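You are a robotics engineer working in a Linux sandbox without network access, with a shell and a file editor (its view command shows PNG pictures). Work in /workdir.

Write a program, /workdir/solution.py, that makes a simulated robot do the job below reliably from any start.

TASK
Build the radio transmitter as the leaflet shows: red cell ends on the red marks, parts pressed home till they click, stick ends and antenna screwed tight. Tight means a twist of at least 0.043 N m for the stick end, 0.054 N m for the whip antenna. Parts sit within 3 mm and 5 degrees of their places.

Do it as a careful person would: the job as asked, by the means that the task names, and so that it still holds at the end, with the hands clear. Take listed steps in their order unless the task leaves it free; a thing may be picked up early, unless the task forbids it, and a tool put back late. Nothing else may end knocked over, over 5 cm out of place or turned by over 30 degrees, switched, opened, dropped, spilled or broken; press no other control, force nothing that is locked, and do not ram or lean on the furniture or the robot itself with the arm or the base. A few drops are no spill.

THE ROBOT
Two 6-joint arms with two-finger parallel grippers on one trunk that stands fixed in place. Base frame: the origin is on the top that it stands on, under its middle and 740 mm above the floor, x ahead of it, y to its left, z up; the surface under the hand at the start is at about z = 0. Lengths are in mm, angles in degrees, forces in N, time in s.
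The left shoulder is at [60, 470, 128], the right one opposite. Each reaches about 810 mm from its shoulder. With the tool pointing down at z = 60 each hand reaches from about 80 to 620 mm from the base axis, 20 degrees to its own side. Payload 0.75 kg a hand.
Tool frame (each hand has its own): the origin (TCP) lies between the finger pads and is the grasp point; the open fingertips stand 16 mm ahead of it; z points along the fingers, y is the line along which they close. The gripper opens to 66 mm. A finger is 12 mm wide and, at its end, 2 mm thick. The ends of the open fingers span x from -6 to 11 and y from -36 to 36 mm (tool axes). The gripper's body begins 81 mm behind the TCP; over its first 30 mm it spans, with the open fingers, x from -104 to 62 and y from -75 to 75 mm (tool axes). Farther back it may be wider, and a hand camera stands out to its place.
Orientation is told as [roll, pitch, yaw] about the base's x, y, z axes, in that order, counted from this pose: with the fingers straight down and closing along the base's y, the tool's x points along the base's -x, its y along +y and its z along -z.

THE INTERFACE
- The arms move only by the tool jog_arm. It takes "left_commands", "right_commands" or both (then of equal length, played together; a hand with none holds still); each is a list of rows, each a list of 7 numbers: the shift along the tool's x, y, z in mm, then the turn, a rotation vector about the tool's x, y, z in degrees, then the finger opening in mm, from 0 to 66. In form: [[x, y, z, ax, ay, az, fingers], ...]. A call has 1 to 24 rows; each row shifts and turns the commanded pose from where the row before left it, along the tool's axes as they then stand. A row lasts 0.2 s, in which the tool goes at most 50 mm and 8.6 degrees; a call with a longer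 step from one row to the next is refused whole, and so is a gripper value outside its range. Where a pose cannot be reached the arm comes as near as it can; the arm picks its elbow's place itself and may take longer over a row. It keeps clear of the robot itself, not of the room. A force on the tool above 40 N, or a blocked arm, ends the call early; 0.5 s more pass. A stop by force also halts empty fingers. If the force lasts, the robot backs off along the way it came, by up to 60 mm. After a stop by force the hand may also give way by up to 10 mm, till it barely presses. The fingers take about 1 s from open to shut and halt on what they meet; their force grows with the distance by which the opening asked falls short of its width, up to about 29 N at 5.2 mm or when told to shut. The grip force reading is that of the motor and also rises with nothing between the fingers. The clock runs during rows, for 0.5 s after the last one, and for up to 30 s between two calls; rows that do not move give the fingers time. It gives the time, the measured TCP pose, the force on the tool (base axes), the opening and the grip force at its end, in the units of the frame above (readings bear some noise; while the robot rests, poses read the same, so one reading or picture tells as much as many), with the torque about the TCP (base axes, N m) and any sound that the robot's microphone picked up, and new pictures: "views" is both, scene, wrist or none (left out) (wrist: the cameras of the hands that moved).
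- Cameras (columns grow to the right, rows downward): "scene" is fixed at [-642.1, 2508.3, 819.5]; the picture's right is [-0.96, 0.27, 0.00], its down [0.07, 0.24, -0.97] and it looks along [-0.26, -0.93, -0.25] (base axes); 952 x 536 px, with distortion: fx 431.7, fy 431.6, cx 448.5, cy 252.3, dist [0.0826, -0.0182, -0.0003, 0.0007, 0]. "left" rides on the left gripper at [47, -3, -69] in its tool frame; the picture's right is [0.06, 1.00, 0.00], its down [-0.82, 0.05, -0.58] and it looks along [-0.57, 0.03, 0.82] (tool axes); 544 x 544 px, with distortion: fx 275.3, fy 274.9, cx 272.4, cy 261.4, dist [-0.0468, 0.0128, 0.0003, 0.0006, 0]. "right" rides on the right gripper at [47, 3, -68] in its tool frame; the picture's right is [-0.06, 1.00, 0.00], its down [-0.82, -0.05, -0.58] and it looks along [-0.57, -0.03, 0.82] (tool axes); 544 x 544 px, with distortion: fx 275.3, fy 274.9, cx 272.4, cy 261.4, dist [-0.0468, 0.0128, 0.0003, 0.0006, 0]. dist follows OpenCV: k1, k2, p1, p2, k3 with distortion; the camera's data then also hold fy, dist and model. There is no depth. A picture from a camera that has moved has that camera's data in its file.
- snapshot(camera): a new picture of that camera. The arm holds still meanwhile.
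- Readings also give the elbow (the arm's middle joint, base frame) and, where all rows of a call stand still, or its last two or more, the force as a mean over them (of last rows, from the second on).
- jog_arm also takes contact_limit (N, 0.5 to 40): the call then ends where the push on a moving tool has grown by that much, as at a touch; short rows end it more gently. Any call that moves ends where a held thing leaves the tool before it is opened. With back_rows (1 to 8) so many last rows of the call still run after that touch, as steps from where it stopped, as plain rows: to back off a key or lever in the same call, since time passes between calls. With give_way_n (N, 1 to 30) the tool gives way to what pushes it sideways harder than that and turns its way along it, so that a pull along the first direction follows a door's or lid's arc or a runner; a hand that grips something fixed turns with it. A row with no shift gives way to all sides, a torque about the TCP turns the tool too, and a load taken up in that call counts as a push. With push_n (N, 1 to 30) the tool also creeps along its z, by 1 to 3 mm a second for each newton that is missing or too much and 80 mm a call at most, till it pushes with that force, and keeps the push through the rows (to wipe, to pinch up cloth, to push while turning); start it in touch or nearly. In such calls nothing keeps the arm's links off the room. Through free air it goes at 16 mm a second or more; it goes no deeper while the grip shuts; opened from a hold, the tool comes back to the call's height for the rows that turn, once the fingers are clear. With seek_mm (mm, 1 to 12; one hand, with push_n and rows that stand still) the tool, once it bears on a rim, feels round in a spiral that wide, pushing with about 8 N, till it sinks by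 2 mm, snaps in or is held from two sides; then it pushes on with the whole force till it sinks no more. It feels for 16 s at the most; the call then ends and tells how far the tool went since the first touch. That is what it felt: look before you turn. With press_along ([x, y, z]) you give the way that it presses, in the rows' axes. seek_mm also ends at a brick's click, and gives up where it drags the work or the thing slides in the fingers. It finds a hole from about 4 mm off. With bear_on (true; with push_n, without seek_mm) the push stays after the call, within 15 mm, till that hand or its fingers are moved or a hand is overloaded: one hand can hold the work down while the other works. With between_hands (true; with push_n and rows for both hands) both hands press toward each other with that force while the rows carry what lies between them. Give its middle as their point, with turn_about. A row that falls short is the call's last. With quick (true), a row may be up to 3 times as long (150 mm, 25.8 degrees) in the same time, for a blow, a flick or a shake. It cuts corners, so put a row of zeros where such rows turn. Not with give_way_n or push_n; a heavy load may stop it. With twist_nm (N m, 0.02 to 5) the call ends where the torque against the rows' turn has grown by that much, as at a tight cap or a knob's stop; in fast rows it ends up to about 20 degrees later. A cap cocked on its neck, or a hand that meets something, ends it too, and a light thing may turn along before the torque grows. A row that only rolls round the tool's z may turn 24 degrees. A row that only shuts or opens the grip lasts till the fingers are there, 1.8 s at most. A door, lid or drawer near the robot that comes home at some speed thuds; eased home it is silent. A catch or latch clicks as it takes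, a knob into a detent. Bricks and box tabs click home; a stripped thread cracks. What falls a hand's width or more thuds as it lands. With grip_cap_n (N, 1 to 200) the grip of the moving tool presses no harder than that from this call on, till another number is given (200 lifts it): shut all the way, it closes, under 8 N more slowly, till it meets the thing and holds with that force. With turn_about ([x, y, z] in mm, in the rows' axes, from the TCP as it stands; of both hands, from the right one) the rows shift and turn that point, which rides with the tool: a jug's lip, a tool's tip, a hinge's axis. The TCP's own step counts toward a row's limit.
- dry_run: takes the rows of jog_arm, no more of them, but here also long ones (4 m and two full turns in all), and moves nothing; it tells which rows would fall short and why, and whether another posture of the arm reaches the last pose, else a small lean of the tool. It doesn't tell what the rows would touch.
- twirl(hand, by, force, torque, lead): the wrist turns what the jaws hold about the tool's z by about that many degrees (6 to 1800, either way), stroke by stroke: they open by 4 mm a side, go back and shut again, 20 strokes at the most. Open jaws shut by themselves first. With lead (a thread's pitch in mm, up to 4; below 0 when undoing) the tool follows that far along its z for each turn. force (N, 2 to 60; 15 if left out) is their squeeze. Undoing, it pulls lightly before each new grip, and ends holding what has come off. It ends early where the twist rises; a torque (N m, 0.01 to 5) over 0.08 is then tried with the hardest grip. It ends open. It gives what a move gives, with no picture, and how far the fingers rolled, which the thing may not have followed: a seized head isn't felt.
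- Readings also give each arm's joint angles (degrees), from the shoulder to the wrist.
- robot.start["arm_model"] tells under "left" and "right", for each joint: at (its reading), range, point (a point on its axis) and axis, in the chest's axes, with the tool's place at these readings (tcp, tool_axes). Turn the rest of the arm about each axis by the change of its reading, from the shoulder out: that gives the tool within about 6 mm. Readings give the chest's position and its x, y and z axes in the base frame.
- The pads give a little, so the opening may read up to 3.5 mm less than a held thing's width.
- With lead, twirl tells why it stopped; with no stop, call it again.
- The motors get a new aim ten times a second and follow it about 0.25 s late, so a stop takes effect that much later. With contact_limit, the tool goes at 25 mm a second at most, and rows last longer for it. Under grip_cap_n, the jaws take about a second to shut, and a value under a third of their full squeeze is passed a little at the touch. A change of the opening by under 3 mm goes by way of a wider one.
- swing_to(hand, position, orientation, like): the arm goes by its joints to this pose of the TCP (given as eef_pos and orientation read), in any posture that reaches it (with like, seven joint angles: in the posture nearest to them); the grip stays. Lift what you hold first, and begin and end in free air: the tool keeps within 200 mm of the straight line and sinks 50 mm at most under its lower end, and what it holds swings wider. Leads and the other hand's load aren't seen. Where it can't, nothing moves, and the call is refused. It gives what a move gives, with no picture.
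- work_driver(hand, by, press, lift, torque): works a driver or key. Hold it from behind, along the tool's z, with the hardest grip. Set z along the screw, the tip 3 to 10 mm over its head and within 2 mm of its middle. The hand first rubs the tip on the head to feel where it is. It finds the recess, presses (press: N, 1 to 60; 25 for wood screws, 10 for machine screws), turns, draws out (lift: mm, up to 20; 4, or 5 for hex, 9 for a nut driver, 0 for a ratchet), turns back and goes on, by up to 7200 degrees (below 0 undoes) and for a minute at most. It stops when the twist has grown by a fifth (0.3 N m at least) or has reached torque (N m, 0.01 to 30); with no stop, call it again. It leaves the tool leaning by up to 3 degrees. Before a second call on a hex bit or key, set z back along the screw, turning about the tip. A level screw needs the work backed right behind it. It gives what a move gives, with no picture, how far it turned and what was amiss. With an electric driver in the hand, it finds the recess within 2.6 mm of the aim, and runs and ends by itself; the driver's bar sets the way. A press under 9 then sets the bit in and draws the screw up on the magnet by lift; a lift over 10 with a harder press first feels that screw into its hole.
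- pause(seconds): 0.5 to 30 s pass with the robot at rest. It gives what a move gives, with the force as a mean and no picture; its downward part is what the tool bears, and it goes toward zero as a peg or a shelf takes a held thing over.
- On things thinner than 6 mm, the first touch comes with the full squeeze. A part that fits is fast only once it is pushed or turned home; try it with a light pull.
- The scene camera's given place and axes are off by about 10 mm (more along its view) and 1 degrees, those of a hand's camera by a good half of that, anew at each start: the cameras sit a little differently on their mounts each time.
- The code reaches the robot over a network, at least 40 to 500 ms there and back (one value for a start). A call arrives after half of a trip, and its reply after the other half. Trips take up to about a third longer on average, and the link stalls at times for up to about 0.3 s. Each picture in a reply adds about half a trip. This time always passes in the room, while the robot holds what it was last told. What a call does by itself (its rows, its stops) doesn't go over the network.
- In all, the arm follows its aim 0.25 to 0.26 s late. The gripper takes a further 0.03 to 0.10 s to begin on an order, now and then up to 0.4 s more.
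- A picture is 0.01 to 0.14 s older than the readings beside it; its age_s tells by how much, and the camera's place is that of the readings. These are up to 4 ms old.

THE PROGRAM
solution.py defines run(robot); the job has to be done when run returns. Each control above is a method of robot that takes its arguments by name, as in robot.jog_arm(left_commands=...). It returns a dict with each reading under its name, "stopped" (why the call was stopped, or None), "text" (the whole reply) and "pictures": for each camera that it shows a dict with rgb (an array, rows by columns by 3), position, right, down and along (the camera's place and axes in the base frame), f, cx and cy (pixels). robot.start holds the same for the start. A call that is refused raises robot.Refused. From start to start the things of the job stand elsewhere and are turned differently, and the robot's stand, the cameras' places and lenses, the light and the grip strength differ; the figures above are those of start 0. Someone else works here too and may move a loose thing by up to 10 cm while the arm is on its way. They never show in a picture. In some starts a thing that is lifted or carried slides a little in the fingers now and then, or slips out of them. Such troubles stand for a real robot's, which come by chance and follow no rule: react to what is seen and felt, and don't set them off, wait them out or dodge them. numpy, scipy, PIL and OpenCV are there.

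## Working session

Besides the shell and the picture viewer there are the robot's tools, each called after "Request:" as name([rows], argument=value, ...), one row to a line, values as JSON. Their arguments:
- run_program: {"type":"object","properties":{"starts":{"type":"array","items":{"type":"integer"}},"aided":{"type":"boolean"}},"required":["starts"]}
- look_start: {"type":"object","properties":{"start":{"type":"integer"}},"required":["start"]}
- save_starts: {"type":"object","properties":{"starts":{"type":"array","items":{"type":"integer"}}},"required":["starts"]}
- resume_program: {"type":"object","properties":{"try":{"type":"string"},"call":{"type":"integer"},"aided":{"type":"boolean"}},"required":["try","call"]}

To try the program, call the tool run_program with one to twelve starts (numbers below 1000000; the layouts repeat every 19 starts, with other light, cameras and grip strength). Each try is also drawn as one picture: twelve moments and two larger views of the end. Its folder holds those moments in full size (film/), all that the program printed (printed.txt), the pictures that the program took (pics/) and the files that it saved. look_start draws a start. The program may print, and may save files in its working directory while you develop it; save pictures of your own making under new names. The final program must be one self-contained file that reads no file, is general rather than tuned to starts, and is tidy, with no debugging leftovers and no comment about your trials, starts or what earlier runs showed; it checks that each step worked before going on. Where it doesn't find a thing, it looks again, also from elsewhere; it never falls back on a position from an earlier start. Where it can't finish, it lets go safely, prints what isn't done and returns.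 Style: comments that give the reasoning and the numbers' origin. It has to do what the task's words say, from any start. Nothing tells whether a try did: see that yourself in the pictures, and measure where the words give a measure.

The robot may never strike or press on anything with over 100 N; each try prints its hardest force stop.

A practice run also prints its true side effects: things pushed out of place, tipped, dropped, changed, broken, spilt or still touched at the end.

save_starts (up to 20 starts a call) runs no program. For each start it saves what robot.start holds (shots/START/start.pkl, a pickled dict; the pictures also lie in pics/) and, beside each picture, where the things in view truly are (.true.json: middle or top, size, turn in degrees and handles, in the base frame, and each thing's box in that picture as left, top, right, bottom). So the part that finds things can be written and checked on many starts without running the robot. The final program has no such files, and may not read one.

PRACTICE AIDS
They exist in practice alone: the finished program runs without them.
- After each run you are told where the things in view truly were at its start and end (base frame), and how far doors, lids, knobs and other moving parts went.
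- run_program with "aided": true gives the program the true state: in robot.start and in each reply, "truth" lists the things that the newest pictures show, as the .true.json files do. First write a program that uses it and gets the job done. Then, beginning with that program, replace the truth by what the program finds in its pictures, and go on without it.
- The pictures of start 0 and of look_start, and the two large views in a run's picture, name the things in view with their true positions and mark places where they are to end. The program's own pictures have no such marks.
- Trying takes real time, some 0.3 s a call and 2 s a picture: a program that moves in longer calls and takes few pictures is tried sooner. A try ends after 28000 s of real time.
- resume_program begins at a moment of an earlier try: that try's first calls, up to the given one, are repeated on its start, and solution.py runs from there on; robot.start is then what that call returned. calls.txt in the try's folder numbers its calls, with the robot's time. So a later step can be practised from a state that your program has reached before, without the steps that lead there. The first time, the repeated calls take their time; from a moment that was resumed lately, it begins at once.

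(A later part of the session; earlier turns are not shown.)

```bash
cd /workdir; ls; ls src dev runs | head -120; wc -l src/*
```

```text
__pycache__
builds
dev
pics
runs
shots
solution.py
src
start0
tmp
dev:
ba0.py
build.sh
case0.py
case1.py
case2.py
case3.py
core.py
fing0.py
fing1.py
fr0.py
fr1.py
fr2.py
gaps.py
kin0.py
kin1.py
lay.py
lg.sh
lib0.py
lib1.py
mont.py
parts0.py
proxy.py
see.py
src_v1
src_v2
sv.py
t1.py
t10.py
t11.py
t12.py
t13.py
t14.py
t15.py
t16.py
t17.py
t18.py
t2.py
t3.py
t4.py
t5.py
t6.py
t7.py
t8.py
t9.py
vis0.py
x1.py
x2.py
x3.py
x4.py
x5.py
x6.py
x7.py
xlib.py

runs:
002_start15
003_start0
004_start0
004_start1
004_start9
005_start0
005_start3
006_start0
007_start0
008_start0
009_start0
010_start0
011_start0
012_start0
013_start0
014_start0
015_start0
016_start0
017_start0
017_start3
018_start20
018_start21
018_start22
018_start23
018_start24
018_start25
018_start26
018_start27
018_start28
018_start29
019_start19
019_start30
019_start31
019_start32
019_start33
019_start34
019_start35
019_start36
019_start37
020_start0

src:
a_geometry.py
b_vision.py
c_shapes.py
d_chain.py
e_arm.py
f_survey.py
g_table.py
h_plan.py
i_hand.py
j_job.py
  100 src/a_geometry.py
  295 src/b_vision.py
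  202 src/c_shapes.py
  127 src/d_chain.py
  211 src/e_arm.py
   98 src/f_survey.py
  148 src/g_table.py
  142 src/h_plan.py
  238 src/i_hand.py
  206 src/j_job.py
 1767 total
```

```bash
cd /workdir; cat src/a_geometry.py src/b_vision.py
```

```text
from dataclasses import dataclass, field
from functools import lru_cache
from itertools import islice, product

import cv2
import numpy as np
from scipy import ndimage
from scipy.spatial.transform import Rotation

# ---------------------------------------------------------------- geometry
# Poses are 4x4 matrices; lengths are in mm, angles in degrees, forces in N.

X, Y, Z = np.eye(3)
FINGERS_DOWN = np.diag([-1.0, 1.0, -1.0])  # the tool's axes at roll = pitch = yaw = 0


def unit(vector):
    vector = np.asarray(vector, float)
    return vector / np.maximum(np.linalg.norm(vector, axis=-1, keepdims=True), 1e-12)


def frame(rotation=np.eye(3), place=(0, 0, 0)):
    pose = np.eye(4)
    pose[:3, :3], pose[:3, 3] = rotation, place
    return pose


def inverse(pose):
    return frame(pose[:3, :3].T, -pose[:3, :3].T @ pose[:3, 3])


def turn(vector):
    return cv2.Rodrigues(np.radians(np.asarray(vector, float)))[0]


def turn_vector(rotation):
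    return Rotation.from_matrix(rotation[:3, :3]).as_rotvec(degrees=True)


def step(change):
    """The pose that three shifts and a rotation vector stand for."""
    return frame(turn(change[3:]), change[:3])


def gap(start, end):
    """The step from one pose to another, in the axes of the first."""
    between = inverse(start) @ end
    return np.r_[between[:3, 3], turn_vector(between)]


def apply(pose, points):
    return np.asarray(points, float) @ pose[:3, :3].T + pose[:3, 3]


def level(x, y, z=0.0, yaw=0.0):
    return frame(turn(Z * yaw), (x, y, z))


def yaw_of(pose):
    return np.degrees(np.arctan2(pose[1, 0] - pose[0, 1], pose[0, 0] + pose[1, 1]))


def lean_of(pose):
    return np.degrees(np.arccos(np.clip(abs(pose[2, 2]), 0, 1)))


def shifted(pose, shift):
    return frame(place=shift) @ pose


def leaned(pose, point, axis, angle):
    """A pose turned about an axis through a point."""
    return frame(turn(unit(axis) * angle), point) @ shifted(pose, -np.asarray(point, float))


def upright(x, y, z, yaw):
    """The tool pointing straight down; at yaw 0 its camera is behind it and looks along the base's x."""
    return frame(turn(Z * yaw) @ FINGERS_DOWN, (x, y, z))


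def around(axis, shares):
    """Directions at right angles to an axis, at a column of shares of a full turn."""
    first = unit(np.cross(axis, Y if abs(axis[1]) < 0.9 else X))
    return np.cos(2 * np.pi * shares) * first + np.sin(2 * np.pi * shares) * np.cross(axis, first)


def distance(first, second):
    """How far apart two poses are over the table."""
    return np.linalg.norm(first[:2, 3] - second[:2, 3])


def wrapped(angle, period=360):
    return (angle + period / 2) % period - period / 2


def ramp(value, low, high):
    """0 at low, 1 at high, and no further."""
    return np.clip((value - low) / (high - low), 0, 1)


# ---------------------------------------------------------------- pictures
# A tint says how the logarithm of the colour changes on crossing an edge into a thing.  Ratios
# of colours hardly depend on the light or on a camera's colour cast.

ANY = np.zeros(3)
LIGHT = unit([1, 1, 1])
DARK = -LIGHT
RED = unit([1, -0.6, -0.6])
GREEN = unit([-1, 0.6, -0.1])
YELLOW = unit([0.6, 0.4, -1])
BLUE = unit([-1, -0.1, 0.9])
PURPLE = unit([0.2, -1, 0.7])
BLACK_LEVEL = 20  # added before taking logarithms, so that grain in the dark counts for little


def agreement(change, tint):
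    """How strongly a change of log colour speaks for an edge of this tint."""
    return np.where(tint.any(-1), (change * tint).sum(-1), 0.6 * np.linalg.norm(change, axis=-1))


class Picture:
    """One picture of a hand camera.  Its poses are those of things in the camera's frame."""

    def __init__(self, shot):
        self.colours = cv2.GaussianBlur(shot["rgb"].astype(np.float32), (0, 0), 0.7)
        self.focal = np.array([shot["f"], shot["fy"]])
        self.centre = np.array([shot["cx"], shot["cy"]])
        self.distortion = np.array(shot["dist"], float)
        axes = np.array([shot["right"], shot["down"], shot["along"]]).T
        self.read_pose = frame(Rotation.from_matrix(axes).as_matrix(), shot["position"])
        self.free = np.ones(self.colours.shape[:2], np.uint8)  # not covered by the fingers
        self.camera = None  # the camera's calibrated pose in the base frame

    def project(self, points):
        flat = np.clip(points[..., :2] / np.maximum(points[..., 2:], 1.0), -2, 2)
        k1, k2, p1, p2, k3 = self.distortion
        x, y = flat[..., :1], flat[..., 1:]
        r2 = x * x + y * y
        skew = np.concatenate([2 * p1 * x * y + p2 * (r2 + 2 * x * x),
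                               2 * p2 * x * y + p1 * (r2 + 2 * y * y)], -1)
        return (flat * (1 + r2 * (k1 + r2 * (k2 + r2 * k3))) + skew) * self.focal + self.centre

    def rays(self, pixels):
        matrix = np.r_[np.c_[np.diag(self.focal), self.centre], [Z]]
        pixels = np.asarray(pixels, float).reshape(-1, 1, 2)
        flat = cv2.undistortPoints(pixels, matrix, self.distortion)[:, 0]
        return np.c_[flat, np.ones(len(flat))]

    def sample(self, pixels, image=None):
        """Colours at a two-dimensional array of pixels."""
        pixels = pixels.astype(np.float32)
        return cv2.remap(self.colours if image is None else image, pixels[..., 0], pixels[..., 1],
                         cv2.INTER_LINEAR, borderMode=cv2.BORDER_REPLICATE)

    def shows(self, pixels):
        size = np.array(self.free.shape[::-1])
        inside = ((pixels > 3) & (pixels < size - 4)).all(-1)
        index = np.clip(pixels, 0, size - 1).astype(int)
        return inside & (self.free[index[..., 1], index[..., 0]] > 0)

    def edges(self, pixels, normals, tints, reach):
        """Along each normal, the offset and strength of the likeliest edge within reach."""
        along = np.arange(-reach - 1.5, reach + 1.6, 0.5)
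        line = pixels[:, None] + along[:, None] * normals[:, None]
        across = normals[:, None, ::-1] * (-1.2, 1.2)
        profile = (self.sample(line) + self.sample(line + across) + self.sample(line - across)) / 3
        ahead, behind, along = profile[:, 4:], profile[:, :-4], along[2:-2]
        size = np.linalg.norm(ahead - behind, axis=2)
        strength = agreement(np.log((ahead + BLACK_LEVEL) / (behind + BLACK_LEVEL)), tints[:, None])
        peak = (size[:, 1:-1] >= size[:, :-2]) & (size[:, 1:-1] > size[:, 2:])
        nearness = np.exp(-0.5 * (along[1:-1] / (0.8 * reach)) ** 2)
        merit = peak * np.clip(strength[:, 1:-1], 0, 0.5) * nearness
        row, best = np.arange(len(pixels)), merit.argmax(1) + 1
        before, top, after = (size[row, best + k] for k in (-1, 0, 1))
        between = 0.25 * (before - after) / np.minimum(before - 2 * top + after, -1e-6)
        found = merit[row, best - 1] > 0
        return along[best] + found * between, found * strength[row, best]


# ---------------------------------------------------------------- shapes

class Shape:
    """A thing as the edges to look for and the convex solids that hide edges behind them.

    An edge point is six vectors: place, tangent, the side that the tint is told for, the tint,
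    and the normals of the two faces that meet there (equal for a mark on one face).
    """

    PLANES = 12  # every solid is kept as this many half-spaces

    def __init__(self, spacing=1.0):
        self.spacing = spacing
        self.edges = np.zeros((0, 6, 3))
        self.rounds = []  # cones and cylinders, whose outline depends on the eye
        self.solids = np.zeros((0, self.PLANES, 4))

    @staticmethod
    def _stack(*vectors):
        return np.stack(np.broadcast_arrays(*(np.asarray(v, float) for v in vectors)), 1)

    def _spread(self, length):
        count = max(int(length / self.spacing + 0.25), 2)
        return ((np.arange(count) + 1) / (count + 1))[:, None]

    def line(self, start, end, side, tint, faces=(Z, Z)):
        run = np.subtract(end, start)
        points = start + self._spread(np.linalg.norm(run)) * run
        self.edges = np.r_[self.edges, self._stack(points, unit(run), side, tint, *faces)]

    def patch(self, x, y, z, half_x, half_y, tint):
        """A level rectangle that differs from its surroundings by the tint."""
        for out, half_out, run in ((X, half_x, Y * half_y), (Y, half_y, X * half_x)):
            for sign in (-1, 1):
                middle = np.array([x, y, z]) + sign * half_out * out
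                self.line(middle - run, middle + run, -sign * out, tint)

    def ring(self, middle, radius, tint, axis=Z, rim=False):
        """A disc that differs from its surroundings, or the rim at the end of a cylinder."""
        out = around(axis, self._spread(2 * np.pi * radius))
        side, second_face = (-out - axis, out) if rim else (-out, axis)
        points = self._stack(middle + radius * out, np.cross(axis, out), side, tint, axis, second_face)
        self.edges = np.r_[self.edges, points]

    def band(self, middle, radius, tint, axis):
        """A line round a cylinder, beyond which its colour changes by the tint."""
        out = around(axis, self._spread(2 * np.pi * radius))
        self.edges = np.r_[self.edges, self._stack(middle + radius * out, np.cross(axis, out), axis, tint, out, out)]

    def solid(self, normals, points):
        planes = np.c_[normals, (np.asarray(normals) * points).sum(1)]
        self.solids = np.r_[self.solids, [np.resize(planes, (self.PLANES, 4))]]

    def box(self, xs, ys, zs, tint=None):
        """A block; without a tint it only hides things."""
        low, high = np.sort([xs, ys, zs], axis=1).T
        self.solid(np.r_[np.eye(3), -np.eye(3)], [high] * 3 + [low] * 3)
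        if tint is None:
            return
        middle, half = (low + high) / 2, (high - low) / 2
        for run, first, second in ((X, Y, Z), (Y, Z, X), (Z, X, Y)):
            for a, b in product((first, -first), (second, -second)):
                centre = middle + (a + b) * half
                self.line(centre - run * half, centre + run * half, -a - b, tint, (a, b))

    def cone(self, start, end, radii, tint=None, rims=(True, True)):
        """A cylinder or a cone with the given radii at its two ends."""
        start, end = np.array(start, float), np.array(end, float)
        radii = np.broadcast_to(radii, 2)
        axis = unit(end - start)
        out = around(axis, np.linspace(0, 1, self.PLANES - 2, endpoint=False)[:, None])
        slope = (radii[0] - radii[1]) / np.linalg.norm(end - start)
        # The prism is kept inside the true surface, so that it does not hide its own outline.
        self.solid(np.r_[out + 0.93 * slope * axis, [axis, -axis]],
                   np.r_[start + 0.93 * radii[0] * out, [end, start]])
        if tint is None:
            return
        self.rounds.append((start, end, radii, tint))
        for middle, radius, way, wanted in zip((start, end), radii, (-axis, axis), rims):
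            if wanted:
                self.ring(middle, radius, tint, way, rim=True)

    def add(self, other, pose, edges=True):
        """Take in another shape at a pose; without its edges it only hides things."""
        rotation = pose[:3, :3]
        normals = other.solids[..., :3] @ rotation.T
        self.solids = np.r_[self.solids, np.dstack([normals, other.solids[..., 3] + normals @ pose[:3, 3]])]
        if edges:
            moved = other.edges[::max(round(self.spacing / other.spacing), 1)] @ rotation.T
            moved[:, 0] += pose[:3, 3]
            moved[:, 3] = moved[:, 3] @ rotation
            self.edges = np.r_[self.edges, moved]
            self.rounds += [(apply(pose, a), apply(pose, b), r, t) for a, b, r, t in other.rounds]
        return self

    def _flanks(self, eye):
        """The two lines along which each cone is seen edge on."""
        for start, end, radii, tint in self.rounds:
            axis, length = unit(end - start), np.linalg.norm(end - start)
            height = (eye - start) @ axis
            aside = eye - start - height * axis
            cosine = (radii[0] + (radii[1] - radii[0]) * height / length) / max(np.linalg.norm(aside), 1e-6)
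            if abs(cosine) < 0.95:
                for sine in np.sqrt(1 - cosine ** 2) * np.array([-1, 1]):
                    out = cosine * unit(aside) + sine * np.cross(axis, unit(aside))
                    foot, run = start + radii[0] * out, end - start + (radii[1] - radii[0]) * out
                    facing = unit(eye - foot)
                    yield self._stack(foot + self._spread(length) * run, unit(run), -out, tint, facing, facing)

    def hides(self, eye, points):
        """Which of the points lie behind one of the solids."""
        rays = points - eye
        rate = rays @ self.solids[..., :3].reshape(-1, 3).T
        rate = rate.reshape(len(points), len(self.solids), self.PLANES) + 1e-9
        crossing = (self.solids[..., 3] - self.solids[..., :3] @ eye) / rate
        enter = np.where(rate < 0, crossing, 0).max(2, initial=0)
        leave = np.where(rate > 0, crossing, 1).min(2, initial=1)
        return ((leave - enter) * np.linalg.norm(rays, axis=1)[:, None] > 0.6).any(1)

    def outline(self, picture, pose, clipped=True):
        """The edge points in view: places, pixels, normals in the picture, tints and weights."""
        eye = inverse(pose)[:3, 3]
        edges = np.concatenate([self.edges, *self._flanks(eye)])
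        facing = (edges[:, 4:] * unit(eye - edges[:, :1])).sum(2) > 0.08
        seen = apply(pose, edges[:, 0])
        pixels = picture.project(seen)
        keep = facing.any(1) & (seen[:, 2] > 20) & (picture.shows(pixels) if clipped else True)
        keep[keep] = ~self.hides(eye, edges[keep, 0])
        points, tangents, sides, tints, first, second = edges[keep].transpose(1, 0, 2)
        pixels = pixels[keep]
        # Between two faces that are both in view there is only a change of shade.
        crease = facing[keep].all(1) & ((first * second).sum(1) < 0.9)
        run = (picture.project(apply(pose, points + 0.1 * tangents)) - pixels) / 0.1
        normals = unit(run[:, ::-1] * (-1, 1))
        inward = picture.project(apply(pose, points + 0.1 * sides)) - pixels
        normals *= np.where((normals * inward).sum(1) < 0, -1, 1)[:, None]
        # Points closer than 4 px share their errors, so they share one vote.
        weights = np.minimum(np.linalg.norm(run, axis=1) * self.spacing / 4, 1)
        return points, pixels, normals, tints * ~crease[:, None], weights * np.where(crease, 0.4, 1)


@dataclass
class Fit:
    pose: np.ndarray
    support: float = 0.0  # the share of the expected edges that were found
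    votes: float = 0.0  # how much edge that is, in stretches of 4 px
    information: np.ndarray = field(default_factory=lambda: np.zeros((6, 6)))  # about the pose


EDGE_NOISE = 0.5  # px; several times the scatter of one edge point, as neighbours err alike


def edge_equations(picture, shape, pose, reach):
    """Edge points with the pixels where they were found, and how these move with the pose."""
    points, pixels, normals, tints, weights = shape.outline(picture, pose)
    if len(points) < 6:
        return None
    offsets, strength = picture.edges(pixels, normals, tints, reach)
    slope = np.stack([((picture.project(apply(pose, points + 0.05 * axis)) - pixels) * normals).sum(1) / 0.05
                      for axis in (X, Y, Z)], 1)
    jacobian = np.c_[slope, np.radians(np.cross(points, slope))]
    return points, pixels + offsets[:, None] * normals, normals, jacobian, weights, np.clip(strength / 0.25, 0, 1)


def fit_edges(picture, shape, pose, prior, expected=None, reaches=(6, 4, 2.5, 2)):
    """The pose at which the shape's edges lie best on the picture's.

    The prior is an information matrix, in the shape's axes, about the expected pose.
    """
    expected = pose if expected is None else expected
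    for reach in reaches:
        equations = edge_equations(picture, shape, pose, reach)
        if equations is None:
            return Fit(pose)
        points, found, normals, jacobian, weights, clear = equations
        for _ in range(3):
            misses = ((found - picture.project(apply(pose, points))) * normals).sum(1)
            trust = weights * clear / (1 + (3.5 * misses / reach) ** 2) ** 2 / EDGE_NOISE ** 2
            information = jacobian.T @ (jacobian * trust[:, None])
            pull = jacobian.T @ (trust * misses) + prior @ gap(pose, expected)
            pose = pose @ step(np.linalg.solve(information + prior, pull))
    votes = (weights * (np.abs(misses) < 1) * (clear > 0.35)).sum()
    return Fit(pose, votes / weights.sum(), votes, information)


def grid(*runs):
    """All sums of steps along some directions; a run is (direction, half span, step)."""
    lines = [np.arange(-(span // pitch), span // pitch + 1)[:, None] * pitch * np.asarray(way)
             for way, span, pitch in runs]
    return np.array([sum(steps) for steps in product(*lines)])


def search_edges(picture, shape, poses, shifts, blur, count=3):
    """The few best of some trial poses, each tried with all shifts (in the camera's axes)."""
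    logs = cv2.GaussianBlur(np.log(picture.colours + BLACK_LEVEL), (0, 0), 0.5 * blur)
    ranked = []
    for pose in poses:
        points, pixels, normals, tints, weights = shape.outline(picture, pose, clipped=False)
        near = np.flatnonzero((np.abs(pixels - picture.centre) < 1.2 * picture.centre).all(1))
        if len(near) < 6:
            continue
        some = near[::len(near) // 120 + 1]
        moved, inward = picture.project(apply(pose, points[some]) + shifts[:, None]), blur * normals[some]
        change = picture.sample(moved + inward, logs) - picture.sample(moved - inward, logs)
        merit = np.clip(agreement(change, tints[some]), -0.3, 0.6) * picture.shows(moved) @ weights[some]
        ranked.append((merit.max() * len(near) / len(some), shifted(pose, shifts[merit.argmax()])))
    return [pose for _, pose in sorted(ranked, key=lambda entry: -entry[0])[:count]]


def spread(shifts, turns, axes=np.eye(4)):
    """The information matrix of errors with these standard deviations along and about axes."""
    both = np.kron(np.eye(2), axes[:3, :3])
    deviations = np.r_[np.broadcast_to(shifts, 3), np.broadcast_to(turns, 3)]
    return both @ np.diag(deviations ** -2.0) @ both.T
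```

```bash
cd /workdir; cat src/c_shapes.py
```

```text
# ---------------------------------------------------------------- the kit
# Sizes were measured in close pictures of the kit.  A part's origin is the middle of its
# underside.  The case's x runs along its long side, its y toward the row of the antenna.

FLOOR, TIER, DECK = 20.0, 20.4, 30.0  # heights of the pocket floors, the cell tier, the white deck


def case_shape():
    shape = Shape(2.0)
    shape.patch(0, 28.5, DECK, 94, 44.5, LIGHT)
    shape.patch(0, 12, DECK, 22.4, 17.4, DARK)  # the screen's pocket and its gold contact
    shape.patch(0, 12, 20.7, 9.4, 1.7, LIGHT)
    for sign in (-1, 1):
        shape.patch(sign * 56, 16, DECK, 20.4, 20.4, DARK)  # a gimbal's pocket and contact
        shape.patch(sign * 56, 16, 20.7, 9.4, 1.7, LIGHT)
        shape.patch(sign * 78, 59, DECK, 8.4, 7.4, DARK)  # a button's pocket
        shape.patch(sign * 40 + 15, -42, TIER, 6.15, 8.15, RED)  # a cell's red mark
        shape.box((sign * 22.4, sign * 35.6), (-16, 73), (FLOOR, DECK))
        shape.box((sign * 76.4, sign * 94), (-16, 51), (FLOOR, DECK))
        shape.box((sign * 73, sign * 77), (-53.2, -30.8), (TIER, 33.5))
    shape.box((-94, 94), (-16, -5.4), (FLOOR, DECK))
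    shape.box((-69, 69), (36.4, 73), (FLOOR, DECK))
    shape.box((-7, 7), (-53.2, -30.8), (TIER, 33.5))
    return shape


def block_shape(half_x, half_y, height, tint, spacing=1.0):
    shape = Shape(spacing)
    shape.box((-half_x, half_x), (-half_y, half_y), (0, height), tint)
    return shape


def turned_shape(heights, radii, tint, rims=(True, True)):
    shape = Shape(0.7)
    shape.cone(Z * heights[0], Z * heights[1], radii, tint, rims)
    return shape


def screen_shape():
    shape = block_shape(21.75, 16.8, 20.1, DARK)
    shape.patch(0, 3.2, 20.5, 18.6, 10.65, LIGHT)
    for x, tint in ((-12.4, RED), (0, LIGHT), (12.4, LIGHT)):
        shape.patch(x, -12.15, 20.5, 3.6, 2.65, tint)
    return shape


def button_shape():
    shape = block_shape(7.7, 6.75, 20.2, GREEN, 0.7)
    shape.cone(Z * 20.2, Z * 26.2, 3.2, DARK, rims=(False, True))
    shape.ring(Z * 22.8, 5.0, -GREEN)
    return shape


def gimbal_shape():
    shape = block_shape(19.9, 19.9, 21, DARK)
    shape.cone(Z * 21, Z * 25.3, 11)
    shape.ring(Z * 25.3, 11, LIGHT)
    shape.cone(Z * 28, Z * 36, 4, ANY, rims=(False, False))
    shape.cone(Z * 36, Z * 46, 2, ANY, rims=(False, False))
    return shape


def bezel_shape():
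    shape = block_shape(25.75, 25.75, 16.3, BLUE)
    shape.ring(Z * 16.3, 15.95, -BLUE)
    return shape


def cell_shape():
    shape, axis = Shape(), Z * 8.8
    shape.cone(axis - 32.7 * X, axis + 19.6 * X, 8.8, PURPLE, rims=(True, False))
    shape.cone(axis + 19.6 * X, axis + 30.8 * X, 8.8, RED, rims=(False, True))  # a nub stands out from it
    shape.band(axis + 19.6 * X, 8.8, unit([0.4, 0, -1]), X)
    return shape


def antenna_shape(in_holder=False):
    shape = turned_shape((28, 84), (6.3, 4.1), DARK, rims=(False, True))
    shape.cone(Z * 14.8, Z * 28, 6.3)
    if in_holder:
        shape.cone(Z * -5, Z * 0, 18.2, ANY, rims=(True, False))
        shape.cone(Z * 0, Z * 14.8, 12)
        shape.ring(Z * 14.8, 12, LIGHT)
        shape.ring(Z * 14.8, 8.25, DARK)
    else:
        shape.cone(Z * 0, Z * 14.8, 6.8, YELLOW, rims=(True, False))
        shape.band(Z * 14.8, 6.8, unit([-1, -0.8, -0.2]), Z)
    return shape


@dataclass(eq=False)
class Kind:
    name: str
    shape: Shape
    size: tuple  # length, width and height of its body
    symmetry: int  # the turn after which it looks the same; 0 if it is round
    grip: float  # the fingertips' height over its underside: they must clear the case
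    sites: list  # where its middle belongs on the case
    # Heights of its underside: where it lands beside its place, below which it is surely in its
    # place, and where it is home (for a screw: where its thread begins).
    rim: float
    gate: float
    seat: float
    stem: float = 0.0  # the height of a knob or stick that stands on its body
    twist: float = 0.0  # N m that count as tight, if it is screwed on

    @property
    def top(self):
        return max(self.size[2], self.stem)

    @property
    def lift(self):
        """How far the fingers rise from their grip to be clear of its top."""
        return self.top - self.grip + 6


def pair(x, y):
    return [(-x, y), (x, y)]


SCREEN = Kind("screen", screen_shape(), (44, 34, 21), 360, 13, [(0, 12)], DECK, 28.3, FLOOR)
BUTTON = Kind("button", button_shape(), (16, 14, 20), 180, 13, pair(78, 59), DECK, 28, FLOOR, stem=27)
WHEEL = Kind("wheel", turned_shape((0, 14.4), 8.45, YELLOW), (17, 17, 15), 0, 4, pair(42, 59), 40, 36.5, DECK)
CELL = Kind("cell", cell_shape(), (65, 17.5, 17.5), 360, 3.5, pair(40, -42), 33.5, 27.3, TIER)
COVER = Kind("cover", block_shape(80.8, 14.5, 21.1, DARK, 1.5), (161, 29, 22), 180, 10, [(0, -42)], 38, 30, TIER)
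GIMBAL = Kind("gimbal", gimbal_shape(), (40, 40, 21), 90, 13, pair(56, 16), DECK, 27, FLOOR, stem=46)
BEZEL = Kind("bezel", bezel_shape(), (52, 52, 16), 90, 5, pair(56, 16), 41, 36, DECK)
END = Kind("stick end", turned_shape((0, 14.7), 6.85, RED), (14, 14, 15), 0, 4, pair(56, 16), 66, 64.3, 62,
           twist=0.043)
ANTENNA = Kind("antenna", antenna_shape(), (13, 13, 85), 0, 20, [(0, 59)], 39, 36.3, 33, twist=0.054)
LEAFLET = [SCREEN, BUTTON, WHEEL, CELL, COVER, GIMBAL, BEZEL, END, ANTENNA]  # its steps, in order
CASE = case_shape()


@dataclass(eq=False)
class Stance:
    """A way in which a part may be found on the table."""
    kind: Kind
    colour: tuple  # direction (degrees) and distance of its colour from the table's; None for grey
    shape: Shape = None
    size: tuple = None
    rest: np.ndarray = field(default_factory=frame)  # its pose if it stood at the table's origin

    def __post_init__(self):
        self.shape, self.size = self.shape or self.kind.shape, self.size or self.kind.size


# The largest come first, so that a cell's red end is not taken for a stick end.
STANCES = [Stance(COVER, None), Stance(BEZEL, (-114, 0.66)), Stance(SCREEN, None), Stance(GIMBAL, None),
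           Stance(CELL, (-72, 0.46)), Stance(ANTENNA, (64, 0.17), antenna_shape(True), (32, 32, 20), level(0, 0, 5)),
           Stance(WHEEL, (84, 0.62)), Stance(BUTTON, (179, 0.4)), Stance(END, (33, 0.7)), Stance(ANTENNA, (72, 0.3))]
STANDING = {stance.kind: stance for stance in STANCES}


# ---------------------------------------------------------------- the gripper

OPEN = 66.0
TIP = 16.0  # the fingertips stand this far ahead of the TCP
PAD_MIDDLE = 2.5  # along the tool's x, near the tips


def finger_lines(width):
    """For each finger: its upper outline and its lower inner edge, both from the tip backward."""
    lines = np.array([[(8.0, 2.1, 16), (16.25, 19.8, -25)], [(-1.0, -0.25, 16), (-16.05, 3.95, -25)]])
    return [(sign, (lines + Y * width / 2) * (1, sign, 1)) for sign in (-1, 1)]


def finger_shape(width):
    shape = Shape(1.5)
    for sign, (upper, lower) in finger_lines(width):
        up, down, tip = upper[1] - upper[0], lower[1] - lower[0], np.array([3.5, sign * (width / 2 - 0.2), 14.9])
        shape.line(upper[0] + 0.06 * up, upper[0] + 0.7 * up, -X - Z, DARK, (X, X))
        shape.line(lower[0] + 0.03 * down, lower[0] + 1.2 * down, sign * Y, DARK, (X, X))
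        shape.line(tip + 4.5 * X, tip - 4.5 * X, sign * Y, DARK, (X, X))
    return shape


def mask_fingers(picture, tool, width):
    """Mark what the fingers and their brackets cover; the tool's pose is in the camera's frame."""
    covered = np.zeros_like(picture.free)
    for sign, lines in finger_lines(width):
        outer, inner = (picture.project(apply(tool, np.linspace(a, a + 1.6 * (b - a), 30))) for a, b in lines)
        # The brackets spread sideways from 40 px below the tips.
        shoulder = outer[outer[:, 1] < outer[0, 1] + 40]
        border = picture.centre[0] + sign * 1000
        polygon = np.r_[shoulder, [(border, shoulder[-1, 1]), (border, 1500), (inner[-1, 0], 1500)], inner[::-1]]
        cv2.fillPoly(covered, [polygon.round().astype(np.int32)], 1)
    picture.free = 1 - cv2.dilate(covered, np.ones((7, 7)))


@lru_cache
def gripper_points(opening):
    """Points on the outside of the fingers, the camera and the gripper's body, in the tool's frame."""
    back = np.array([0, 4, 9, 15, 22, 30, 41, 55, 70, 85])[:, None, None]
    edges = np.array([(-1.4, 0, TIP), (-1.4, 2, TIP), (3.4, 2, TIP), (8.2, 2, TIP), (8.2, 0, TIP)])
    flare = np.array([(-0.36, 0, -1), (-0.36, 0.43, -1), (0, 0.43, -1), (0.2, 0.43, -1), (0.2, 0, -1)])
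    finger = (edges + back * flare).reshape(-1, 3) + Y * opening / 2
    camera = (47, 0, -55) + grid((X, 15, 15), (Y, 24, 12))
    body = (-21, 0, -81) + grid((X, 83, 13.8), (Y, 75, 15))
    return np.r_[finger, finger * (1, -1, 1), camera, body]
```

```bash
cd /workdir; cat src/d_chain.py src/e_arm.py
```

```text
# ---------------------------------------------------------------- kinematics

JOINTS = [0, 1, 3, 4, 5, 6]  # of the seven angles read; the third is a placeholder
# How far the true arm may differ from its readings: six joint offsets, shift and tilt of the
# shoulder, sag of each joint under the arm's weight, shift and turn of the camera on its mount.
OFFSETS, SHOULDER, SAG, MOUNT = slice(0, 6), slice(6, 12), slice(12, 18), slice(18, 24)
ERROR_SPREAD = np.array([1, 0.8, 0.8, 2.5, 2.5, 3, 1.5, 1.5, 1.5, 0.5, 0.5, 0.01,
                         0.01, 0.3, 0.3, 0.3, 0.3, 0.01, 5, 5, 12, 0.6, 0.6, 0.6])


class Chain:
    """One arm's kinematics: as the motors tell them, and as they truly are."""

    def __init__(self, start, side):
        model, chest = start["arm_model"][side], np.array(start["chest position"])
        self.home = np.array(model["at"])[JOINTS]
        self.ranges = np.array(model["range"])[JOINTS]
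        self.points = np.array(model["point"])[JOINTS] + chest
        self.axes = unit(np.array(model["axis"])[JOINTS])
        self.tool_at_home = frame(Rotation.from_matrix(np.array(model["tool_axes"]).T).as_matrix(),
                                  np.array(model["tcp"]) + chest)
        self.shoulder = self.points[1]
        self.given_mount = inverse(read_pose(start, side)) @ Picture(start["pictures"][side]).read_pose
        self.errors = np.zeros(len(ERROR_SPREAD))

    def links(self, joints):
        """The tool's pose and each joint's point and axis, by the motors."""
        moved, points, axes = np.eye(4), [], []
        for point, axis, angle in zip(self.points, self.axes, joints - self.home):
            points.append(apply(moved, point))
            axes.append(moved[:3, :3] @ axis)
            rotation = turn(axis * angle)
            moved = moved @ frame(rotation, point - rotation @ point)
        return moved @ self.tool_at_home, np.array(points), np.array(axes)

    def told(self, joints):
        return self.links(joints)[0]

    def levers(self, joints):
        """The weight's pull on each joint, about 1 with the link held out level."""
        tool, points, axes = self.links(joints)
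        hand = apply(tool, (30, 0, -90))
        return (np.cross(hand - points, -Z) * axes).sum(1) / (600, 600, 300, 100, 100, 100)

    def bent(self, joints):
        return joints + self.errors[OFFSETS] + self.errors[SAG] * self.levers(joints)

    def true(self, joints):
        stand = frame(place=self.shoulder) @ step(self.errors[SHOULDER]) @ frame(place=-self.shoulder)
        return stand @ self.told(self.bent(joints))

    def mount(self):
        return self.given_mount @ step(self.errors[MOUNT])

    def camera_slopes(self, joints):
        """How the camera moves, in its own axes, with each of the errors."""
        tool, points, axes = self.links(self.bent(joints))
        camera = tool @ self.mount()
        place = camera[:3, 3]
        by_joint = np.c_[np.radians(np.cross(axes, place - points)), axes]
        by_stand = np.r_[np.eye(3, 6), np.c_[np.radians(np.cross(np.eye(3), place - self.shoulder)), np.eye(3)]]
        moves = np.r_[by_joint, by_stand, by_joint * self.levers(joints)[:, None]]
        return np.r_[moves @ np.kron(np.eye(2), camera[:3, :3]), np.eye(6)].T

    def solve(self, target, joints, forward):
        """Joint angles near the given ones that bring the tool to the target, or None."""
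        for _ in range(25):
            tool, (_, points, axes) = forward(joints), self.links(joints)
            miss = np.r_[target[:3, 3] - tool[:3, 3], turn_vector(target[:3, :3] @ tool[:3, :3].T)]
            if np.abs(miss).max() < 0.01:
                return joints
            slopes = np.c_[np.radians(np.cross(axes, tool[:3, 3] - points)), axes].T
            change = np.linalg.solve(slopes.T @ slopes + 1e-3 * np.eye(6), slopes.T @ miss)
            joints = joints + change * min(1, 30 / np.abs(change).max())
        return None


def read_pose(reply, side):
    rotation = Rotation.from_euler("xyz", reply[side + "_orientation"], degrees=True).as_matrix()
    return frame(rotation @ FINGERS_DOWN, reply[side + "_eef_pos"])


def carry(pose):
    """The matrix that takes a small step in a pose's axes to the same step in its parent's."""
    rotation = pose[:3, :3]
    lever = np.radians(np.cross(pose[:3, 3], rotation.T).T)
    return np.block([[rotation, lever], [np.zeros((3, 3)), rotation]])


def loosened(information, shifts, turns):
    """Information about a pose after further errors of these sizes are added."""
    slack = np.linalg.inv(spread(shifts, turns))
    return information @ np.linalg.inv(np.eye(6) + slack @ information)


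def calibrate(sights, fingers, case):
    """Fit the arms' errors and the case's pose to all sights of the case and of the fingers.

    A sight is (chain, joints, fit of the case); fingers holds a fit of them for each chain.
    Returns the case's pose and, for each sight, how badly it agrees.
    """
    chains, size = list(fingers), len(ERROR_SPREAD)
    for _ in range(5):
        errors = np.concatenate([chain.errors for chain in chains] + [np.zeros(3)])
        normal = np.diag(np.r_[np.tile(ERROR_SPREAD, len(chains)), 100, 100, 100] ** -2.0)
        pull, disagreement = -normal @ errors, []
        for chain, joints, fit in [(chain, None, fingers[chain]) for chain in chains] + sights:
            slopes, own = np.zeros((6, len(errors))), chains.index(chain) * size + np.arange(size)
            if joints is None:
                expected, information = inverse(chain.mount()), loosened(fit.information, 0.15, 0.1)
                slopes[:, own[MOUNT]] = -carry(inverse(expected))
            else:
                expected = inverse(chain.true(joints) @ chain.mount()) @ case
                information = loosened(fit.information, 0.35, 0.1)  # what the arm model leaves out
                slopes[:, own] = -carry(inverse(expected)) @ chain.camera_slopes(joints)
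                slopes[[0, 1, 5], [-3, -2, -1]] = 1
            miss = gap(expected, fit.pose)
            disagreement.append(np.sqrt(miss @ information @ miss / 6))
            normal += slopes.T @ information @ slopes
            pull += slopes.T @ information @ miss
        change = np.linalg.solve(normal, pull)
        for chain, part in zip(chains, change[:-3].reshape(len(chains), size)):
            chain.errors = chain.errors + part
        case = case @ level(*change[-3:-1], yaw=change[-1])
    return case, np.array(disagreement[len(chains):])


# ---------------------------------------------------------------- one arm

REACH = 598.0  # from shoulder to wrist; the arm is stretched at 606
# By how much each joint comes to rest short of its command, going down and going up in angle,
# and what the arm's weight adds to that at the shoulder.  Both were fitted to free moves.
LAG = np.array([[-0.15, -0.75, -0.85, -0.1, -0.2, -0.1], [0.15, 0.2, -0.05, 0.15, 0.25, 0.2]])
WEIGHT_LAG = np.outer([-2.2, -0.8], np.eye(6)[1])
STILL = np.array([0.02, 0.03, 0.04, 0.06, 0.06, 0.15])  # joint errors worth about 0.2 mm at the tool
STIFFNESS = np.array([0.75, 4.63, 3.96, 1.37, 0.65, 0.18])  # N m per degree, from the joints' give under load
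HOLD = np.zeros(6)  # a row that stands still


class Trouble(Exception):
    """A step did not work out; whoever asked for it may try it another way."""


class Arm:
    """Moves one arm to true poses, in spite of its friction, and takes its pictures."""

    def __init__(self, robot, side):
        self.robot, self.side, self.chain = robot, side, Chain(robot.start, side)
        self.wrist_in_tool = apply(inverse(self.chain.tool_at_home), self.chain.points[4])
        self.opening = OPEN
        self.aim = None  # the commanded joint angles, where they are known
        self.learnt = np.zeros_like(LAG)
        self.rising = np.zeros(6, int)
        self.sounds = ""  # all that was heard since this was last emptied
        self.take(robot.start)

    def take(self, reply):
        """Note a reply.  The pose is read ten times finer than the joints, so they come from it."""
        self.reply, self.width = reply, reply[self.side + "_width"]
        self.sounds += str(reply.get("heard") or "")
        rough = np.array(reply[self.side + "_joint angles"])[JOINTS]
        fine = self.chain.solve(read_pose(reply, self.side), rough, self.chain.told)
        self.joints = rough if fine is None else fine
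        self.pose = self.chain.true(self.joints)
        return reply

    def stretch(self, pose):
        return np.linalg.norm(apply(pose, self.wrist_in_tool) - self.chain.shoulder)

    def bearing(self, pose):
        """The compass direction from the shoulder to the wrist."""
        x, y, _ = apply(pose, self.wrist_in_tool) - self.chain.shoulder
        return np.degrees(np.arctan2(y, x))

    def roll(self, pose):
        """Roughly the last joint's angle at a pose."""
        return wrapped(yaw_of(pose @ frame(FINGERS_DOWN)) - self.bearing(pose)) * np.sign(self.chain.axes[5, 2])

    def pulled_in(self, pose, stretch=REACH - 8):
        """The pose, moved toward the shoulder over the table as far as the reach requires."""
        x, y, z = apply(pose, self.wrist_in_tool) - self.chain.shoulder
        excess = np.hypot(x, y) - np.sqrt(max(stretch ** 2 - z ** 2, 0))
        return shifted(pose, -unit((x, y, 0)) * max(excess, 0))

    def posture(self, pose):
        """The elbow-up joint angles for a pose, or None if it is out of reach."""
        if self.stretch(pose) > REACH:
            return None
        seed = np.array([self.bearing(pose) * self.chain.axes[0, 2], 20, 70, 0, 80, self.roll(pose)])
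        joints = self.chain.solve(pose, seed, self.chain.true)
        low, high = self.chain.ranges.T
        return None if joints is None or (joints < low + 3).any() or (joints > high - 3).any() else joints

    def jog(self, steps, **options):
        rows = [[*map(float, change), float(self.opening)] for change in steps]
        return self.take(self.robot.jog_arm(**{self.side + "_commands": rows}, **options))

    def lags(self, joints):
        return LAG + WEIGHT_LAG * self.chain.levers(joints) + self.learnt

    def regain_aim(self):
        """Seeking and twirling leave the command somewhere unknown; a swing sets it anew."""
        self.aim = self.joints + self.lags(self.joints)[self.rising, range(6)]
        told = self.chain.told(self.aim)
        angles = Rotation.from_matrix(told[:3, :3] @ FINGERS_DOWN).as_euler("xyz", degrees=True)
        self.take(self.robot.swing_to(hand=self.side, position=told[:3, 3].tolist(), orientation=angles.tolist(),
                                      like=np.insert(self.aim, 2, 0).tolist()))

    def follow(self, aims, rest, views="none"):
        """Command joint angles one after the other, as rows within the limits of a row."""
        steps, last = [], self.chain.told(self.aim)
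        for pose in map(self.chain.told, aims):
            change = gap(last, pose)
            parts = int(max(np.linalg.norm(change[:3]) / 49, np.linalg.norm(change[3:]) / 8.4)) + 1
            poses = [last @ step(change * k / parts) for k in range(parts + 1)]
            steps += [gap(a, b) for a, b in zip(poses, poses[1:])]
            last = pose
        steps += [HOLD] * rest
        self.aim = None
        for first in range(0, len(steps), 24):
            reply = self.jog(steps[first:first + 24], views=views if first + 24 >= len(steps) else "none")
            if reply["stopped"] or "out of reach" in reply["text"]:
                raise Trouble(f"the {self.side} arm was stopped: {reply['stopped']}")
        self.aim = aims[-1]

    def path(self, targets, paces):
        """Joint angles along straight lines through the targets, a row apart."""
        path, start = [], self.joints
        for target, pace in zip(targets, np.broadcast_to(paces, len(targets))):
            end = self.posture(target)
            if end is None:
                raise Trouble("a pose is out of reach")
            origin, swing = self.chain.true(start), end - start
            turning = np.linalg.norm(gap(origin, self.chain.true(start + swing / 10))[3:]) * 10
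            run = target[:3, 3] - origin[:3, 3]
            count = int(max(np.linalg.norm(run) / pace, turning / 6.5)) + 1
            for share in np.arange(1, count) / count:
                between = frame(self.chain.true(start + share * swing)[:3, :3], origin[:3, 3] + share * run)
                joints = self.chain.solve(between, start + share * swing, self.chain.true)
                path.append(start + share * swing if joints is None else joints)
            path.append(end)
            start = end
        return path

    def move(self, *targets, pace=40, rest=3, views="none", free=True):
        """Go through the targets, at mm a row.  Each joint is commanded past its goal by its lag.

        The lags are learnt from each move through free air.  Three rows of rest let the arm settle.
        """
        if self.aim is None:
            self.regain_aim()
        if distance(self.pose, targets[-1]) > 100:
            self.learnt /= 2  # it was learnt for another posture
        aims, goal, turned_at = [self.aim], self.joints.copy(), self.joints.copy()
        for joints in self.path(targets, pace):
            moving = np.abs(joints - goal) > STILL
            rising = np.where(moving, joints > goal, self.rising).astype(int)
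            turned_at = np.where(rising != self.rising, goal, turned_at)
            goal, self.rising = np.where(moving, joints, goal), rising
            aims.append(np.where(moving, goal + self.lags(goal)[rising, range(6)], aims[-1]))
        self.follow(aims[1:], rest, views)
        if free and rest >= 3:
            # What a joint lacks tells most about the way that it went, and something about the other.
            lacking = np.clip(self.aim - self.joints - self.lags(goal)[self.rising, range(6)], -0.8, 0.8)
            shares = np.where(np.arange(2)[:, None] == self.rising, 0.7, 0.45)
            self.learnt = np.clip(self.learnt + shares * lacking * (np.abs(goal - turned_at) > STILL), -1.5, 1.5)

    def miss(self, target):
        """How far the fingertips are from where they should be: sideways, in height, in angle."""
        offset = apply(self.pose, Z * TIP) - apply(target, Z * TIP)
        return np.hypot(*offset[:2]), abs(offset[2]), np.linalg.norm(gap(self.pose, target)[3:])

    def settle(self, target, within, tries=3):
        """Go to a pose nearby, and correct until the readings agree with it."""
        for _ in range(tries):
            if np.less(self.miss(target), within).all():
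                return
            self.move(target, pace=8)

    def bear(self, force, point, rest=3):
        """Press straight down at a point: each joint is commanded to give its share of the load.

        A deeper command along a straight line would push sideways too, as the arm gives unevenly.
        """
        if self.aim is None:
            self.regain_aim()
        _, points, axes = self.chain.links(self.chain.bent(self.joints))
        torques = np.cross(axes, point - points) @ (-Z * force) / 1000
        self.follow(np.linspace(self.aim, self.joints + self.lags(self.joints).mean(0) + torques / STIFFNESS, 4)[1:], rest)

    def twirl(self, **options):
        self.aim = None
        reply = self.take(self.robot.twirl(hand=self.side, **options))
        self.opening = min(self.width, OPEN)
        return reply

    def grip(self, opening):
        self.opening = min(opening, OPEN)
        self.jog([HOLD])

    def picture(self):
        """The picture that came with the last reply, with the camera's true pose."""
        picture = Picture(self.reply["pictures"][self.side])
        picture.camera = self.pose @ self.chain.mount()
        mask_fingers(picture, inverse(self.chain.mount()), self.width)
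        return picture

    def look(self, *targets, **options):
        if targets:
            self.move(*targets, views="wrist", **options)
        else:
            self.jog([HOLD], views="wrist")
        return self.picture()


def find_fingers(chain, views):
    """Where the tool is in its camera's frame, from pictures of the fingers at several openings."""
    expected, prior = inverse(chain.given_mount), spread(15, 0.7)

    def refine(pose):
        for reaches in ((12, 8, 5), (5, 3), (2, 2)):
            result = Fit(pose)
            for picture, shape in views:
                centre = pose if result.votes else frame(expected[:3, :3], pose[:3, 3])
                fit = fit_edges(picture, shape, pose, prior + result.information, centre, reaches)
                result = Fit(fit.pose, result.support + fit.support / len(views), result.votes + fit.votes,
                             result.information + fit.information)
                pose = fit.pose
        return result

    for picture, _ in views:
        picture.free[:] = 1
    # Dark things behind a finger can mislead the search in one picture, so each has its try.
    shifts = grid((X, 14, 2), (Y, 14, 2), (Z, 33, 3))
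    return max((refine(search_edges(picture, shape, [expected], shifts, 6)[0]) for picture, shape in views),
               key=lambda fit: fit.support)
```

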